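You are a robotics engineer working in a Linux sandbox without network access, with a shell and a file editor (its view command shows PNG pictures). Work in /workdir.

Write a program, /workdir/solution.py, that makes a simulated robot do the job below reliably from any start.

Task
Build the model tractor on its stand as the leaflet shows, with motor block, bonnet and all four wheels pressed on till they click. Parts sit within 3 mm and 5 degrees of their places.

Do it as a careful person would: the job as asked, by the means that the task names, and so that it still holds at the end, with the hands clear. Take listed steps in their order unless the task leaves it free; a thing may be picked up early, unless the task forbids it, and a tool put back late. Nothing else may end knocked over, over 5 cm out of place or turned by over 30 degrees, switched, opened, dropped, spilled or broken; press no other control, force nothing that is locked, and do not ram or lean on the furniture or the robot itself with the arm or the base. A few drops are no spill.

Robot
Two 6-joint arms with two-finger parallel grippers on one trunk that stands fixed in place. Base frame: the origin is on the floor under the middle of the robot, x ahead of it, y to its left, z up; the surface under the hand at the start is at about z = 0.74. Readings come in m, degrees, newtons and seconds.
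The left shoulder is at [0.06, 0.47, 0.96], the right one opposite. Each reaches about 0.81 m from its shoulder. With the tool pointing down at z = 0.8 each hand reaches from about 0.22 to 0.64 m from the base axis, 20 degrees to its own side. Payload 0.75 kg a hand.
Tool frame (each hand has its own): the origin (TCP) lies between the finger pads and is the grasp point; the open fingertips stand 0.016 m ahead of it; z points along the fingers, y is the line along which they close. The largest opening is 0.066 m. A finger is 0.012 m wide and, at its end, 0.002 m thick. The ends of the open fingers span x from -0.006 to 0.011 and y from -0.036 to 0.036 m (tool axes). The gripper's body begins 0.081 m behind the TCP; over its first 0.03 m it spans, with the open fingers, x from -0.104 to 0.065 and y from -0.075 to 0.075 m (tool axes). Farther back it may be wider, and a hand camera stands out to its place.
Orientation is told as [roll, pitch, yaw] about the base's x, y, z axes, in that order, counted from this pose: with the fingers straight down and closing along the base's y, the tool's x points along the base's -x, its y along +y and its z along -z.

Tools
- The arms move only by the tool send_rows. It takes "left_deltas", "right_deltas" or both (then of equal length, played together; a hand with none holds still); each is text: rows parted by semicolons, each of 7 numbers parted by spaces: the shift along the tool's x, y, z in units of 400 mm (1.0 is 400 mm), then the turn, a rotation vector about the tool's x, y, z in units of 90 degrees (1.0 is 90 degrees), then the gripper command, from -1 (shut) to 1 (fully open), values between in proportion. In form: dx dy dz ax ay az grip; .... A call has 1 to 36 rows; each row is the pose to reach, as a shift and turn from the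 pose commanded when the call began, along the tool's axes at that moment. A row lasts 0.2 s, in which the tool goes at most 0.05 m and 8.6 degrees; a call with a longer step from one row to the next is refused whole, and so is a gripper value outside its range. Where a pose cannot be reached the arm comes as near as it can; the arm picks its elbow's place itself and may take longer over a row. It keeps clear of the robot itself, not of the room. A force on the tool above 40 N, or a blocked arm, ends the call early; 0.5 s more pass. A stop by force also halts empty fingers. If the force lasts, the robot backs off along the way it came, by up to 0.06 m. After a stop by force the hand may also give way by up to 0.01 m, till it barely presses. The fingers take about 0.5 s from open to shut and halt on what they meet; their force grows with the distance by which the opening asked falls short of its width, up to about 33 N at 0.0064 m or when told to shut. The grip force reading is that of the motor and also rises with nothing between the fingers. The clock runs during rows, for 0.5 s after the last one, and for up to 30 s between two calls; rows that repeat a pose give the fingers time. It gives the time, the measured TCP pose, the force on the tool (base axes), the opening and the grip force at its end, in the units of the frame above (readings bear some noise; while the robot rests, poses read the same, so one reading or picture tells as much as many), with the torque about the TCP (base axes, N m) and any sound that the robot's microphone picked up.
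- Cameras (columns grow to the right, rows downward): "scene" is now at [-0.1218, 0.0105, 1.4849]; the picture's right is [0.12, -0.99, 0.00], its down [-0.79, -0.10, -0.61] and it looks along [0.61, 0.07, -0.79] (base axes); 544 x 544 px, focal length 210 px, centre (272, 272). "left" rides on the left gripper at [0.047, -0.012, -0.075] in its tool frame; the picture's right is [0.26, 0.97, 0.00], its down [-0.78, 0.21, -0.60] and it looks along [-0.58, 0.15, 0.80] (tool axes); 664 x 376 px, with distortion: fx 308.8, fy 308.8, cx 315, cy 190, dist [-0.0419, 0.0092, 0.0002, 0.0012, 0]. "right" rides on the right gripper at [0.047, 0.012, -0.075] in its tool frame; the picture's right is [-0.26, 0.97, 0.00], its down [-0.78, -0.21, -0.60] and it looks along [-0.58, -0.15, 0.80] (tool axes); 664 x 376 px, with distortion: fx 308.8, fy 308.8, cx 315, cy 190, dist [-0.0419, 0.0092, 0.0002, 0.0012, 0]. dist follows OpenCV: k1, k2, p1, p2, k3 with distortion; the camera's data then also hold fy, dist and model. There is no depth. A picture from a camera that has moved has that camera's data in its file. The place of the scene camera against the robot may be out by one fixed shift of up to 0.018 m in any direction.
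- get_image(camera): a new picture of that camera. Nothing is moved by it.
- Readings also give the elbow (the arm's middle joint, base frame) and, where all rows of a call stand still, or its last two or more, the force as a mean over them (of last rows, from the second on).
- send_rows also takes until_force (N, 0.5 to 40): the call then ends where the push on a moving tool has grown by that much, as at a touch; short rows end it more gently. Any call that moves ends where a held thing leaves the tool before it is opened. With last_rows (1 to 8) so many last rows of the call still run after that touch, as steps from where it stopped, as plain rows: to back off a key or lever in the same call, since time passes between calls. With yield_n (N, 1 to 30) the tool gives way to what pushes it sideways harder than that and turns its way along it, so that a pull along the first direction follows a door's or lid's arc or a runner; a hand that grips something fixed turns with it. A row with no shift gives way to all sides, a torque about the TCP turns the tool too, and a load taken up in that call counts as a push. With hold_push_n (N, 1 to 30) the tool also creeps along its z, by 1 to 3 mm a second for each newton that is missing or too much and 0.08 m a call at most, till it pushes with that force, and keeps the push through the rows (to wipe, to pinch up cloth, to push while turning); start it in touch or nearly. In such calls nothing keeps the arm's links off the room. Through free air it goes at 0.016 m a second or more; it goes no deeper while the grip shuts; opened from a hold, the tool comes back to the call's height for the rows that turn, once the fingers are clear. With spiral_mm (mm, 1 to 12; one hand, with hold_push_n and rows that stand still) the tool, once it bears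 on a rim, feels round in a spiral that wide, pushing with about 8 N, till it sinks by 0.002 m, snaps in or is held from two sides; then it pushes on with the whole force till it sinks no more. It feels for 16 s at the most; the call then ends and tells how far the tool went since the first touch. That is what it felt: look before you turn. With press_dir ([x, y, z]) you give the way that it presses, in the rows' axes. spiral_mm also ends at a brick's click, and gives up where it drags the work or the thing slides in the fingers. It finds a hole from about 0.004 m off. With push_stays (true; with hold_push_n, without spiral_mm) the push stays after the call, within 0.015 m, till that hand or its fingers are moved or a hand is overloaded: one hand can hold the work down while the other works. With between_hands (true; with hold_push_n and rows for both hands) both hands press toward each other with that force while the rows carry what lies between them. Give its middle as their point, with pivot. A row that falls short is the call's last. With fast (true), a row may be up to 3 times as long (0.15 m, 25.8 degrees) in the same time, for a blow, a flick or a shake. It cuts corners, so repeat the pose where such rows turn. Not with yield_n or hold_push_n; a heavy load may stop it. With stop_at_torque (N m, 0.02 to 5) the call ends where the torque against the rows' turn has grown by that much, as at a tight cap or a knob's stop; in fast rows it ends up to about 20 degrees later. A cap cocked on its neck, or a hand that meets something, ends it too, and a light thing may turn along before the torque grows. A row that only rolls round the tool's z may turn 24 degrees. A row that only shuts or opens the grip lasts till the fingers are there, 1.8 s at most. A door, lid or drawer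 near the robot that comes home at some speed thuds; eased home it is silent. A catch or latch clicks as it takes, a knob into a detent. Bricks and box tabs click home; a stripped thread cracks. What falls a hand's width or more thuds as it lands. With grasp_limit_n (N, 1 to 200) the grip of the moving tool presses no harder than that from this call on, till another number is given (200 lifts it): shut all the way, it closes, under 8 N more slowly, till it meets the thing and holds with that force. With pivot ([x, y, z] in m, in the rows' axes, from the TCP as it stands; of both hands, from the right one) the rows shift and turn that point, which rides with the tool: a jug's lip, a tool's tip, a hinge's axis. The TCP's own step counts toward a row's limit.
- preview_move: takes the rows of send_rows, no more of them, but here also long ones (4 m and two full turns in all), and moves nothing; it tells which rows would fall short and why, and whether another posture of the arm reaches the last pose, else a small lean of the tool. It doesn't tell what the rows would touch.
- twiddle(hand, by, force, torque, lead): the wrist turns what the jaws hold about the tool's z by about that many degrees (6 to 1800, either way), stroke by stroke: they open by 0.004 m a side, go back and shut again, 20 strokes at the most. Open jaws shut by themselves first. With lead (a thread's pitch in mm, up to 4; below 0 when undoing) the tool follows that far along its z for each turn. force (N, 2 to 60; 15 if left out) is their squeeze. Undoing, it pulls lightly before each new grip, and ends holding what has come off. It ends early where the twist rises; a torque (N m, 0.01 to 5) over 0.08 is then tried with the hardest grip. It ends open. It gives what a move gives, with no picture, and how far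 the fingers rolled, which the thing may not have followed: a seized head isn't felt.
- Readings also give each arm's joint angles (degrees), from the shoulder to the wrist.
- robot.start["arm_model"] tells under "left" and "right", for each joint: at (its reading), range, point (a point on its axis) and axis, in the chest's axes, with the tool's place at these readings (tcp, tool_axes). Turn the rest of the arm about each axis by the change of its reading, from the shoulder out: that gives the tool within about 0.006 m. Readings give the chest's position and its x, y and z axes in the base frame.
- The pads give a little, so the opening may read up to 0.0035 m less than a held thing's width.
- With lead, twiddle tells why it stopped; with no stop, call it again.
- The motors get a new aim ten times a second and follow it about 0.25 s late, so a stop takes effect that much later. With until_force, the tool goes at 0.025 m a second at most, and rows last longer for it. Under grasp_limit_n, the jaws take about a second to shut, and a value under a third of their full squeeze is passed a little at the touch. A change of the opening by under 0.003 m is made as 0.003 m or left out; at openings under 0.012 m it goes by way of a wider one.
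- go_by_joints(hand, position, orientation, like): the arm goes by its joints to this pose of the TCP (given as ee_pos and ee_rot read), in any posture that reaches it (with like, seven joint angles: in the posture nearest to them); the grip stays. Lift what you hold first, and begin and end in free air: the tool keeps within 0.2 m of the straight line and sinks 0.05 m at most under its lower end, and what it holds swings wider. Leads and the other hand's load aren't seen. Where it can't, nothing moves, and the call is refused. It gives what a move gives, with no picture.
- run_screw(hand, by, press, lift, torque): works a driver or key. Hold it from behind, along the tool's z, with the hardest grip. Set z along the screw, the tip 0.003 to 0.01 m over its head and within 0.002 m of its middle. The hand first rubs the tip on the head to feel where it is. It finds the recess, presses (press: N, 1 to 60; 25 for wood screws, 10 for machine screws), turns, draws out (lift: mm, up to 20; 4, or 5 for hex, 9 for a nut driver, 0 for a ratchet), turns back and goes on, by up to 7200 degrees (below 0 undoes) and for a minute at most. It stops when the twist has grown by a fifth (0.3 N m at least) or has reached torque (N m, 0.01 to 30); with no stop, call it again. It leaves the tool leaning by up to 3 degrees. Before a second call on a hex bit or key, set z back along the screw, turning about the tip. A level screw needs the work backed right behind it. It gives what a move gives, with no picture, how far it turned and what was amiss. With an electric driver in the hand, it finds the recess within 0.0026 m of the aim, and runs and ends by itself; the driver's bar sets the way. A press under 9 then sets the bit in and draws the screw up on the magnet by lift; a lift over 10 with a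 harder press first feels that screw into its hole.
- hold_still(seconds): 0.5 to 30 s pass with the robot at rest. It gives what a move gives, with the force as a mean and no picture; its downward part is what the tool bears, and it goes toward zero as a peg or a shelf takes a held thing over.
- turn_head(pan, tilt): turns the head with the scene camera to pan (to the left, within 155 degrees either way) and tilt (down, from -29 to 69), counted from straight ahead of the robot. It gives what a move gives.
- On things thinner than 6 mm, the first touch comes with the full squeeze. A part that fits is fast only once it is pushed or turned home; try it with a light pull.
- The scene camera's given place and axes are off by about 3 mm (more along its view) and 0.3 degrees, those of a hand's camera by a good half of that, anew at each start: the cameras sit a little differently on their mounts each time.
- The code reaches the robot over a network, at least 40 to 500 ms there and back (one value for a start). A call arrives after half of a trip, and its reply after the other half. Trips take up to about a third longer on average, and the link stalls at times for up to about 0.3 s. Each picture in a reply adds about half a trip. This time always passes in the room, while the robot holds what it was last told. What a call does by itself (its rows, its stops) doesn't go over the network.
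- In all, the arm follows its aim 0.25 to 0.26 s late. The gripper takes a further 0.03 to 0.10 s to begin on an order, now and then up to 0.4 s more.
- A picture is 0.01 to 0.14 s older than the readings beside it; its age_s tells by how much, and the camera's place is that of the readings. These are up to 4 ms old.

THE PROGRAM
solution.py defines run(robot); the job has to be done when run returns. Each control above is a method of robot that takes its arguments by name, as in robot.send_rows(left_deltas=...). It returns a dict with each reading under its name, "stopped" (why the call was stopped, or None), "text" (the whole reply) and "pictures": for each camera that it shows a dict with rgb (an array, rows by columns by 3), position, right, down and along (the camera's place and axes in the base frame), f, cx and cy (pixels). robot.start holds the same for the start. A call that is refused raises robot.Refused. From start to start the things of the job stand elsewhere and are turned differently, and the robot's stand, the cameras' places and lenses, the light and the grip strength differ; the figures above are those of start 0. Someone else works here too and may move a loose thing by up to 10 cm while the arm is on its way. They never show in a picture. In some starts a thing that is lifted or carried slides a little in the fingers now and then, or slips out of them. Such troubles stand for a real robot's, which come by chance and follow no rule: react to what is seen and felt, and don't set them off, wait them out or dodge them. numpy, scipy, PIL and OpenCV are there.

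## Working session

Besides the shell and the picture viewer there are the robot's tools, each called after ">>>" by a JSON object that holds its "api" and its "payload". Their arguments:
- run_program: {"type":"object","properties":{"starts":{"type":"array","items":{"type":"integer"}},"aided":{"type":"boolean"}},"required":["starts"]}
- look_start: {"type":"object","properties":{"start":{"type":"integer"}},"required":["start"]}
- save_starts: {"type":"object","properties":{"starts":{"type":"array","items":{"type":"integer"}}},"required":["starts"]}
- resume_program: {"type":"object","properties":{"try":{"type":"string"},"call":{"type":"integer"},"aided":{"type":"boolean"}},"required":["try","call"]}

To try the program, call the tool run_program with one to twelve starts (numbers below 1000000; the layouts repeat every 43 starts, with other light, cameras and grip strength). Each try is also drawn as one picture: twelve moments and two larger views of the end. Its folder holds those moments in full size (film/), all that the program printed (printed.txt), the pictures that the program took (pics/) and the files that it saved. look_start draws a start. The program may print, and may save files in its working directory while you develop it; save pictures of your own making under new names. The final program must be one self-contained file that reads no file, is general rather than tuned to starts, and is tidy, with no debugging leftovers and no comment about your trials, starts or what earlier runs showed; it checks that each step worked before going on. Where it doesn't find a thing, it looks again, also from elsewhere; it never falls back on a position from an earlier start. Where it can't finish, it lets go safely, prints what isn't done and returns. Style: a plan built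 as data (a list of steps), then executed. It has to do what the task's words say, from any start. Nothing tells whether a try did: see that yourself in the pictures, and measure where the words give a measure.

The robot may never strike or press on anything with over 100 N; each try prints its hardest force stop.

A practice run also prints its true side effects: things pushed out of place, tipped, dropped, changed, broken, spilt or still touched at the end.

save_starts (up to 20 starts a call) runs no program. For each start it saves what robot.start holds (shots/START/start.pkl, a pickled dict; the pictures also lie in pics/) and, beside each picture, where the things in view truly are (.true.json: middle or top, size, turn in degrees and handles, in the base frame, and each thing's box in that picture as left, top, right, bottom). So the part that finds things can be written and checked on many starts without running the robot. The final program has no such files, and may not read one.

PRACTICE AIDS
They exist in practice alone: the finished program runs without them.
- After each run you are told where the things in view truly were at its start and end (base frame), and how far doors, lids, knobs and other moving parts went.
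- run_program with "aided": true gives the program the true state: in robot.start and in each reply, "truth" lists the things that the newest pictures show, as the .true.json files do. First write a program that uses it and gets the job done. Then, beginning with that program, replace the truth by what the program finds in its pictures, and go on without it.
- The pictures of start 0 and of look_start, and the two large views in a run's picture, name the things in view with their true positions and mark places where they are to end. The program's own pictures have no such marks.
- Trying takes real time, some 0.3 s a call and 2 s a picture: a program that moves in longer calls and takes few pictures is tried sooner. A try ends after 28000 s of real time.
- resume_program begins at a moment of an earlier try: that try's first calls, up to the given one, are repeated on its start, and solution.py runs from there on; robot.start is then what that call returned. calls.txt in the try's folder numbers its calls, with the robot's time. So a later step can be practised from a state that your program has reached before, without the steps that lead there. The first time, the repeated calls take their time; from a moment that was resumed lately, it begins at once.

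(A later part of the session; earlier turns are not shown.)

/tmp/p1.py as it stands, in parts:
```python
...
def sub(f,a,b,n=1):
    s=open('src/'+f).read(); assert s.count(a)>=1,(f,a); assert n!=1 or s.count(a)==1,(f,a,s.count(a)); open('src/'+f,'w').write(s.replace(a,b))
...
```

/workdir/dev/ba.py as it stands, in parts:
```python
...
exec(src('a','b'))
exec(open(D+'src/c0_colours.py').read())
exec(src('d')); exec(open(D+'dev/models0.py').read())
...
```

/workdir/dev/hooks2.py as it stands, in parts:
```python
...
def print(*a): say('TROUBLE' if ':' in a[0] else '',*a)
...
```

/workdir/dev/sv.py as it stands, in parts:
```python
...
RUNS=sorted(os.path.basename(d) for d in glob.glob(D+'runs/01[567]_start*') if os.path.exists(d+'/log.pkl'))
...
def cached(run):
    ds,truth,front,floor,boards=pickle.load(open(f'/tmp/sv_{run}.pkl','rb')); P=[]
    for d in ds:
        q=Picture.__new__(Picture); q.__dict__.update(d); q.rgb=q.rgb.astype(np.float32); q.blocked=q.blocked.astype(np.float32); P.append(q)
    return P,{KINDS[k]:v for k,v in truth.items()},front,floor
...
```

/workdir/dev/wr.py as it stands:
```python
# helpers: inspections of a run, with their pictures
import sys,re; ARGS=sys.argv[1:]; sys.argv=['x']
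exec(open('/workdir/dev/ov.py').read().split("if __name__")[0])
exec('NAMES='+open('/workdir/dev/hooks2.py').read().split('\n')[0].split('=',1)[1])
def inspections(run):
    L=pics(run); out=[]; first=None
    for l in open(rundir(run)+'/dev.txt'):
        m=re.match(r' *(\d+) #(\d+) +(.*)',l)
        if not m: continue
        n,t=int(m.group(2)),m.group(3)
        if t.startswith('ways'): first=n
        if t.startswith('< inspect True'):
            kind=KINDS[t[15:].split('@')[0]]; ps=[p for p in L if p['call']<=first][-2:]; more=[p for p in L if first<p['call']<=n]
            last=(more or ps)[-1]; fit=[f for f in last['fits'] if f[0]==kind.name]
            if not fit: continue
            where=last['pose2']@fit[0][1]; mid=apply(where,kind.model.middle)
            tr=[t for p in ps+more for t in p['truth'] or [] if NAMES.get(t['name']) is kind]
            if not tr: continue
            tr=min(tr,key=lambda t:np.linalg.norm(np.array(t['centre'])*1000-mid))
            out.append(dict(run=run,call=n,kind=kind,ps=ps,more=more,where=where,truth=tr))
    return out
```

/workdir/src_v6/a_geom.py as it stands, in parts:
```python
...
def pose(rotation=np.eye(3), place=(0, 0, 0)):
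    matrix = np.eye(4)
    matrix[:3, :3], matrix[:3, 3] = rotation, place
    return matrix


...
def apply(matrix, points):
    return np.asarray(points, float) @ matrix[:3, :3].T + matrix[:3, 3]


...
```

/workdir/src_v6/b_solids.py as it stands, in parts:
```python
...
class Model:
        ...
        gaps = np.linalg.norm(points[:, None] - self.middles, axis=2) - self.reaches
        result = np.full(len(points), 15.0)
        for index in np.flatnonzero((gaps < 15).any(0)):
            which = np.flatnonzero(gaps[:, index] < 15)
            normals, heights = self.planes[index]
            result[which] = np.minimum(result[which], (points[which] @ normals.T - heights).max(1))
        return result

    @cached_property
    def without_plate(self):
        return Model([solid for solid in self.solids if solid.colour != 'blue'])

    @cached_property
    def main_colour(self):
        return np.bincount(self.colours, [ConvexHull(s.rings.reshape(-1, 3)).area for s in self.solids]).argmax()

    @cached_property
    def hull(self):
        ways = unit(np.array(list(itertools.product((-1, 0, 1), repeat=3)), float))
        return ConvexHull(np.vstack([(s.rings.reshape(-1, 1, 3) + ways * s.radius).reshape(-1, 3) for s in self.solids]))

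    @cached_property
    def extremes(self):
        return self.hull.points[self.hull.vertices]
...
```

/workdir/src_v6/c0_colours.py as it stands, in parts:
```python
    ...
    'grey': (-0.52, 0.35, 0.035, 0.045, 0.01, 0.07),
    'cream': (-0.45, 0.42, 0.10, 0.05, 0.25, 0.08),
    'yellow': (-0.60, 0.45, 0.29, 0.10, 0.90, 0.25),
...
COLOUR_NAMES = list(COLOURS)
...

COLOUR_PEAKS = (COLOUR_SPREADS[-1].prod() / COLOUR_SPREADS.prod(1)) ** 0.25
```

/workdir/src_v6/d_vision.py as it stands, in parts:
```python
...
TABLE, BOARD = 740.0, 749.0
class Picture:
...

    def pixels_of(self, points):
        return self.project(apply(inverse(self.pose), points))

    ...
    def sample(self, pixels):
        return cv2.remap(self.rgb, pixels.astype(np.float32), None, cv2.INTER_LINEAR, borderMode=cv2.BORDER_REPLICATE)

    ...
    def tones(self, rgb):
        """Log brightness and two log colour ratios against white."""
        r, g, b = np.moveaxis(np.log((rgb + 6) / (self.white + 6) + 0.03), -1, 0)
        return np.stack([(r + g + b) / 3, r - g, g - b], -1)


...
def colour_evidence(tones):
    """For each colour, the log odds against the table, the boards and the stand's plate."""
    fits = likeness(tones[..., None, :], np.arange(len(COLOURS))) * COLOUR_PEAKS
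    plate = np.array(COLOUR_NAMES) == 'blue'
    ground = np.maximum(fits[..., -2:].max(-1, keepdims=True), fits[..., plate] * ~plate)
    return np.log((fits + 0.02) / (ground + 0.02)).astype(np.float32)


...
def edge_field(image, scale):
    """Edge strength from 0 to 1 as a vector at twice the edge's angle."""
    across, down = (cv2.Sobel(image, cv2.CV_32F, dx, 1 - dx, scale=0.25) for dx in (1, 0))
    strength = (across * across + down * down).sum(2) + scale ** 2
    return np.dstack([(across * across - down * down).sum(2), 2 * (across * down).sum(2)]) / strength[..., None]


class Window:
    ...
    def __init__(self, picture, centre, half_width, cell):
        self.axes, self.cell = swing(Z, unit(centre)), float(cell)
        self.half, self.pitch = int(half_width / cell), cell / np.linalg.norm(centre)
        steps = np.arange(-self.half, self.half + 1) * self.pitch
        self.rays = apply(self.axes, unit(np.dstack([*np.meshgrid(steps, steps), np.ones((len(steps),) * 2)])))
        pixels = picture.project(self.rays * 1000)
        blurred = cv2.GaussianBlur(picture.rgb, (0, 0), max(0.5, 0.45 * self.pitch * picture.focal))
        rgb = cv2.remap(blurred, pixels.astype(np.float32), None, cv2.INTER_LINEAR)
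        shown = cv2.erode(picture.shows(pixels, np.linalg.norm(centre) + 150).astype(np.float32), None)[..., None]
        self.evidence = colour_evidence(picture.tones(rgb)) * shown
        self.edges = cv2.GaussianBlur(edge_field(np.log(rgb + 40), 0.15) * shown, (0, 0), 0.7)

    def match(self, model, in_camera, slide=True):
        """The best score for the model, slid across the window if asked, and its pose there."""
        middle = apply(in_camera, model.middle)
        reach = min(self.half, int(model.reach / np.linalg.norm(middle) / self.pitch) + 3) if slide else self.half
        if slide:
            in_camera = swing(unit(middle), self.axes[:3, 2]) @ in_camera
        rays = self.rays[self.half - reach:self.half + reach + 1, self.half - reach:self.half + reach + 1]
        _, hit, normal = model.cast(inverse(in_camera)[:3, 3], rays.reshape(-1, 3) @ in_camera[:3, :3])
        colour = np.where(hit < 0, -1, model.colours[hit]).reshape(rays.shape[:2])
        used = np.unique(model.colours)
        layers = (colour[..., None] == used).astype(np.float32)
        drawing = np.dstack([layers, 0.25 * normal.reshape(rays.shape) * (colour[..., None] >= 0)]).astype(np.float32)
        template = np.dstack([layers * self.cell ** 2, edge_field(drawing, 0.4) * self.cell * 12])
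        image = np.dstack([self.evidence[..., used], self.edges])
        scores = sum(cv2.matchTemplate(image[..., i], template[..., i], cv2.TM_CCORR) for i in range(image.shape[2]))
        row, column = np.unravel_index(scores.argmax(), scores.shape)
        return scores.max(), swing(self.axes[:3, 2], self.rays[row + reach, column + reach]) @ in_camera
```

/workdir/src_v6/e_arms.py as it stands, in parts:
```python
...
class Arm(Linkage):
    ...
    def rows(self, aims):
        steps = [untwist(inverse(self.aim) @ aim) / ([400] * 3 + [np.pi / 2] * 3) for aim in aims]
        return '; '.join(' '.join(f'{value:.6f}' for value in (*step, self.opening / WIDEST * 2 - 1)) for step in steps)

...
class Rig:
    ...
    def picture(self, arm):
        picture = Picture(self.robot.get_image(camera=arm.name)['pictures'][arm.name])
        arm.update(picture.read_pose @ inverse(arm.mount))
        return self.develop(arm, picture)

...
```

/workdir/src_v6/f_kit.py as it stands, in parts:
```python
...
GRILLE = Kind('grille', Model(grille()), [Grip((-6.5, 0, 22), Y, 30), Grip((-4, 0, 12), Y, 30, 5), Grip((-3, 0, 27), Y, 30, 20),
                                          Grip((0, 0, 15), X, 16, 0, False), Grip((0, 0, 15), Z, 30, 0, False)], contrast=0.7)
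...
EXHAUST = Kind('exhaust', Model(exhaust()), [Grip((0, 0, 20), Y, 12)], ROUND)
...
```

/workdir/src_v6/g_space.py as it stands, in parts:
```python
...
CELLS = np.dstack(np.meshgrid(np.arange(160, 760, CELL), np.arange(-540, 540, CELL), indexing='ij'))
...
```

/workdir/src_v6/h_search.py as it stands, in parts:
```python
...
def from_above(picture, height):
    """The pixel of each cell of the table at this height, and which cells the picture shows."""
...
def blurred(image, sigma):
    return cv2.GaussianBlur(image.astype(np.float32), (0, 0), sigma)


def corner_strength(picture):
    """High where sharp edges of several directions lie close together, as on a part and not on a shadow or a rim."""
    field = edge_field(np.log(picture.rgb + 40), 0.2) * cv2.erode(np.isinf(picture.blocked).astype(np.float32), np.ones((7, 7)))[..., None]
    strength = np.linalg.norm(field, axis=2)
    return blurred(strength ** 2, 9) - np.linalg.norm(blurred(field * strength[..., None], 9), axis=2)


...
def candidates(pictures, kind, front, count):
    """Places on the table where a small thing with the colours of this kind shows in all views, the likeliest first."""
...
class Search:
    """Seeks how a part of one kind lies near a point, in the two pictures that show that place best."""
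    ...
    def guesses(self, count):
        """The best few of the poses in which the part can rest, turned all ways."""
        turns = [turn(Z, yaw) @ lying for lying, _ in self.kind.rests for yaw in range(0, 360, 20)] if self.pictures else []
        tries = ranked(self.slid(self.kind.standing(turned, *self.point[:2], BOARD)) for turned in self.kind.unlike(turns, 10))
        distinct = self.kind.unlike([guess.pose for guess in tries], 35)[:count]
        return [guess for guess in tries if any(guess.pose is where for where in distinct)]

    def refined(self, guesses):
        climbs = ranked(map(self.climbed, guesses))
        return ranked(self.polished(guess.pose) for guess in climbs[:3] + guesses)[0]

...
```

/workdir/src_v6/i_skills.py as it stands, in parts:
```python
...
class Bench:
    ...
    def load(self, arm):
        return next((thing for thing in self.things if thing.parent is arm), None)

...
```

```bash
cd /workdir && cat > /tmp/e4.py <<'EOF'
exec(open('/tmp/p1.py').read())
sub('c0_colours.py',"'cream': (-0.45, 0.42, 0.10, 0.05, 0.25, 0.08)","'cream': (-0.30, 0.45, 0.085, 0.055, 0.20, 0.10)")
sub('d_vision.py','''    def pixels_of(self, points):''','''    @cached_property
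    def relief(self):
        """How much brighter each pixel is than its surroundings, in the channel that is the last to be clipped."""
        blue = self.rgb[..., 2]
        around = cv2.medianBlur(blue[::4, ::4].clip(0, 255).astype(np.uint8), 25)
        return np.log((blue + 10) / (cv2.resize(around, blue.shape[::-1]).astype(np.float32) + 10)).clip(-0.3, 0.3)

    def pixels_of(self, points):''')
sub('d_vision.py','''        self.edges = cv2.GaussianBlur(edge_field(np.log(rgb + 40), 0.15) * shown, (0, 0), 0.7)
''','''        self.edges = cv2.GaussianBlur(edge_field(np.log(rgb + 40), 0.15) * shown, (0, 0), 0.7)
        self.relief = cv2.remap(picture.relief, pixels.astype(np.float32), None, cv2.INTER_LINEAR) * shown[..., 0]
        self.up = picture.pose[2, :3]
''')
sub('d_vision.py','''        scores = sum(cv2.matchTemplate(image''','''        if model.main_colour == CREAM:
            shading = (colour == CREAM) * (normal @ (self.up @ in_camera[:3, :3]) - 0.35).reshape(colour.shape)
            template = np.dstack([template, (shading * self.cell ** 2 * SHADE_W).astype(np.float32)])
            image = np.dstack([image, self.relief])
        scores = sum(cv2.matchTemplate(image''')
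sub('d_vision.py','''    return np.log((fits + 0.02) / (ground + 0.02)).astype(np.float32)
''','''    odds = np.log((fits + 0.02) / (ground + 0.02)).astype(np.float32)
    odds[..., CREAM] = odds[..., CREAM].clip(CREAM_FLOOR)
    return odds
''')
sub('c0_colours.py','''

COLOUR_PEAKS =''','''COLOUR_PEAKS =''')
open('src/c0_colours.py','a').write("CREAM = COLOUR_NAMES.index('cream')\nSHADE_W, CREAM_FLOOR = 12.0, -0.2\n")
EOF
python3 /tmp/e4.py; cat > dev/sv6.py <<'EOF'
# sv6.py kind part nparts count 'settings' [run-prefixes]
exec(open('/workdir/dev/sv.py').read())
kind=KINDS[ARGS[0]]; exec(ARGS[4]); res=[]
runs=[r for r in RUNS if re.match(ARGS[5] if len(ARGS)>5 else '017|01[56]_start[578]$',r)]
for run in runs[int(ARGS[1])::int(ARGS[2])]:
    P,truth,front,floor=cached(run)
    if kind not in truth: continue
    t=truth[kind][0]; rows=[]
    for i,c in enumerate(candidates(P,kind,front,20)):
        near=np.linalg.norm((c-t['c'])[:2])<25
        if i>=int(ARGS[3]) and not near: continue
        s=Search(P,kind,c)
        if not s.pictures: continue
        r=s.refined(s.guesses(2)); e=np.linalg.norm(apply(r.pose,kind.model.middle)-t['c'])
        rows.append(dict(run=run,i=i,near=near,e=e,score=r.score,sup=r.support,pose=r.pose,c=c))
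    good=[r for r in rows if r['e']<15]; bad=sorted((r for r in rows if r['e']>=30),key=lambda r:-r['score'])
    f=lambda r:'#%d %.0f/%.2f%s'%(r['i'],r['score'],r['sup'],'U' if r['pose'][2,2]>.85 else '')
    print(run[1:3],run[9:],'t',t.get('tilt'),'GOOD',*map(f,good),'' if good else ['%s e%.0f'%(f(r),r['e']) for r in rows if r['near']],'| bad',*map(f,bad[:3])); res+=rows
pickle.dump(res,open(f'/tmp/sv6_{ARGS[0]}_{ARGS[1]}.pkl','wb'))
EOF
cat > dev/sv6.sh <<'EOF'
export OMP_NUM_THREADS=1 OPENBLAS_NUM_THREADS=1
k=$1; shift
python3 dev/sv6.py "$k" 0 2 "$@" > /tmp/o0 2>&1 & python3 dev/sv6.py "$k" 1 2 "$@" > /tmp/o1 2>&1; wait; sort /tmp/o0 /tmp/o1
EOF
time bash dev/sv6.sh grille 5 ''
```

```text
15 5 t 90 GOOD #0 3507/0.39  | bad #4 906/0.13U #2 840/0.20 #1 792/0.09
16 5 t 90 GOOD #0 3604/0.39  | bad #4 920/0.15U #1 783/0.06 #2 608/0.21
16 7 t 90 GOOD #0 4385/0.52  | bad #1 887/0.18 #2 742/0.30 #4 717/0.10
16 8 t 27 GOOD #0 1281/0.37  | bad #2 942/0.12 #3 937/0.22U #4 925/0.12
17 44 t 0 GOOD #0 825/0.24 #1 1179/0.44U  | bad #2 923/0.30 #3 886/0.30U #4 294/0.12
17 49 t 0 GOOD #11 1989/0.25U  | bad #1 1310/0.25 #4 679/0.24 #0 622/0.21
17 53 t 0 GOOD #1 2790/0.32U  | bad #2 1238/0.21 #3 1061/0.15 #4 772/0.23
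17 54 t 0 GOOD #2 1866/0.28U  | bad #0 992/0.22 #4 888/0.22U #1 784/0.20
17 56 t 0 GOOD #0 2199/0.33U  | bad #2 1053/0.28 #4 665/0.27 #3 240/0.05
17 58 t 0 GOOD #7 2567/0.45U  | bad #1 1181/0.27 #0 998/0.31U #3 559/0.14
17 60 t 0 GOOD #0 2423/0.47U  | bad #1 990/0.15 #3 941/0.16U #2 697/0.19U
17 61 t 0 GOOD #0 3135/0.41U  | bad #2 1080/0.32 #1 969/0.24 #4 802/0.11U
17 64 t 0 GOOD #1 2429/0.39U  | bad #0 1588/0.32 #2 736/0.22 #4 691/0.15
17 67 t 0 GOOD #1 2510/0.38U  | bad #0 911/0.33 #3 891/0.10U #2 843/0.22U
17 73 t 0 GOOD #1 2061/0.31U  | bad #0 1051/0.23 #4 606/0.13 #3 578/0.11
17 82 t 0 GOOD #5 1564/0.27U  | bad #0 1193/0.24 #1 786/0.27 #2 727/0.06U
real	1m37.214s
user	3m5.321s
sys	0m1.015s
```

```bash
cd /workdir && cat > dev/sv7.py <<'EOF'
exec(open('/workdir/dev/sv.py').read())
def cands(pictures, kind, front, count, h, rw, c0):
    colour, corners, seen = np.zeros((3, *CELLS.shape[:2]), np.float32)
    for picture in pictures:
        pixels, shown = from_above(picture, BOARD + h)
        shown &= CELLS[..., 0] > front
        colour[shown] += colour_evidence(picture.tones(picture.sample(pixels)[shown]))[:, kind.model.main_colour].clip(0)
        if rw: colour += rw*(cv2.remap(picture.relief,pixels,None,cv2.INTER_LINEAR)-.1).clip(0)*shown
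        if not hasattr(picture,'cs'): picture.cs=corner_strength(picture)
        corners += np.sqrt(cv2.remap(picture.cs, pixels, None, cv2.INTER_LINEAR).clip(0)) * shown
        seen += shown
    colour, corners = (blurred(tally / (seen + 0.3), 2.5) for tally in (colour, corners))
    colour, corners = ((tally - blurred(tally, 12)).clip(0) for tally in (colour, corners))
    strength = corners * (colour + c0) * np.interp(CELLS[..., 0], front + np.array([370, 440]), (1, 0))
    peaks = np.argwhere((strength == cv2.dilate(strength, np.ones((15, 15)))) & (strength > 1e-4))
    return [np.r_[CELLS[tuple(peak)], BOARD + 8] for peak in sorted(peaks, key=lambda peak: -strength[tuple(peak)])[:count]]
V=[(GRILLE,8,0,.05),(GRILLE,8,10,.05),(GRILLE,20,10,.05),(GRILLE,26,10,.05),(GRILLE,26,25,.05),(EXHAUST,8,0,.05),(EXHAUST,15,0,.05),(EXHAUST,22,0,.05),(EXHAUST,15,0,.5)]
out=[]
for run in RUNS[int(ARGS[0])::2]:
    P,truth,front,floor=cached(run); row=[]
    for k,*v in V:
        c=cands(P,k,front,30,*v); row.append(([i for i,x in enumerate(c) if k in truth and np.linalg.norm((x-truth[k][0]['c'])[:2])<22]+[99])[0])
    out.append(row)
pickle.dump(out,open(f'/tmp/sv7_{ARGS[0]}','wb'))
EOF
export OMP_NUM_THREADS=1 OPENBLAS_NUM_THREADS=1; python3 dev/sv7.py 0 & python3 dev/sv7.py 1; wait; python3 -c "
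import pickle,numpy as np
a=np.array(sum((pickle.load(open(f'/tmp/sv7_{i}','rb')) for i in (0,1)),[]))
for c in a.T: print(np.sort(c)[[9,18,27,-4,-3,-2,-1]])"; time bash dev/sv6.sh exhaust 10 '' 017
```

```text
[ 0  0  2 99 99 99 99]
[ 0  1  3 99 99 99 99]
[ 0  0  1  3  3  4 99]
[0 0 0 2 3 4 4]
[ 0  0  1  3  3  9 99]
[ 2  6  8 12 13 17 99]
[ 2  3  6  9 10 10 99]
[ 2  3  5  6  7  8 99]
[ 2  3  5  6  8  9 99]
17 44 t 0 GOOD #2 985/0.48U  | bad #8 1099/0.37 #1 949/0.43 #7 638/0.39
17 49 t 0 GOOD #5 991/0.51U  | bad #1 1249/0.34 #0 859/0.27 #9 708/0.23
17 53 t 0 GOOD #10 1694/0.66U  | bad #1 993/0.30 #0 637/0.40 #6 628/0.26
17 54 t 0 GOOD #11 1682/0.67U  | bad #0 897/0.28 #2 793/0.30 #7 629/0.30
17 56 t 0 GOOD #1 1056/0.53U  | bad #2 834/0.24 #0 811/0.29 #8 677/0.27
17 58 t 0 GOOD #7 1221/0.59U  | bad #5 1134/0.30 #1 838/0.24 #4 712/0.27
17 60 t 0 GOOD #6 1337/0.61U  | bad #1 1081/0.44 #0 911/0.41 #2 774/0.29
17 61 t 0 GOOD #7 1155/0.54U  | bad #3 898/0.24 #2 657/0.26 #0 509/0.24
17 64 t 0 GOOD #8 1298/0.64U  | bad #1 803/0.38 #0 557/0.31 #3 512/0.18
17 67 t 0 GOOD #3 855/0.49U  | bad #2 762/0.27 #8 756/0.39 #9 745/0.30
17 73 t 0 GOOD ['#3 941/0.37 e63'] | bad #3 941/0.37 #0 898/0.42 #2 773/0.29
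17 82 t 0 GOOD #4 1428/0.64U  | bad #2 720/0.26 #0 608/0.36 #8 599/0.31
real	1m13.699s
user	2m21.002s
sys	0m1.104s
```

```bash
cd /workdir; wc -l src/*.py; cat /tmp/p1.py; ls runs | tail -20
```

```text
   112 src/a_geom.py
   169 src/b_solids.py
    27 src/c0_colours.py
   147 src/c1_models.py
   266 src/d_vision.py
   380 src/e_arms.py
   182 src/f_kit.py
    81 src/g_space.py
   194 src/h_search.py
   149 src/h_ways.py
   316 src/i_skills.py
   134 src/j_handle.py
   414 src/k_build.py
    51 src/l_plan.py
  2622 total
import re
def sub(f,a,b,n=1):
    s=open('src/'+f).read(); assert s.count(a)>=1,(f,a); assert n!=1 or s.count(a)==1,(f,a,s.count(a)); open('src/'+f,'w').write(s.replace(a,b))
def between(f,a,b,new):
    s=open('src/'+f).read(); i=s.index(a); j=s.index(b,i) if b else len(s); open('src/'+f,'w').write(s[:i]+new+s[j:])
016_start2
016_start26
016_start3
016_start33
016_start5
016_start7
016_start8
016_start9
017_start44
017_start49
017_start53
017_start54
017_start56
017_start58
017_start60
017_start61
017_start64
017_start67
017_start73
017_start82
```

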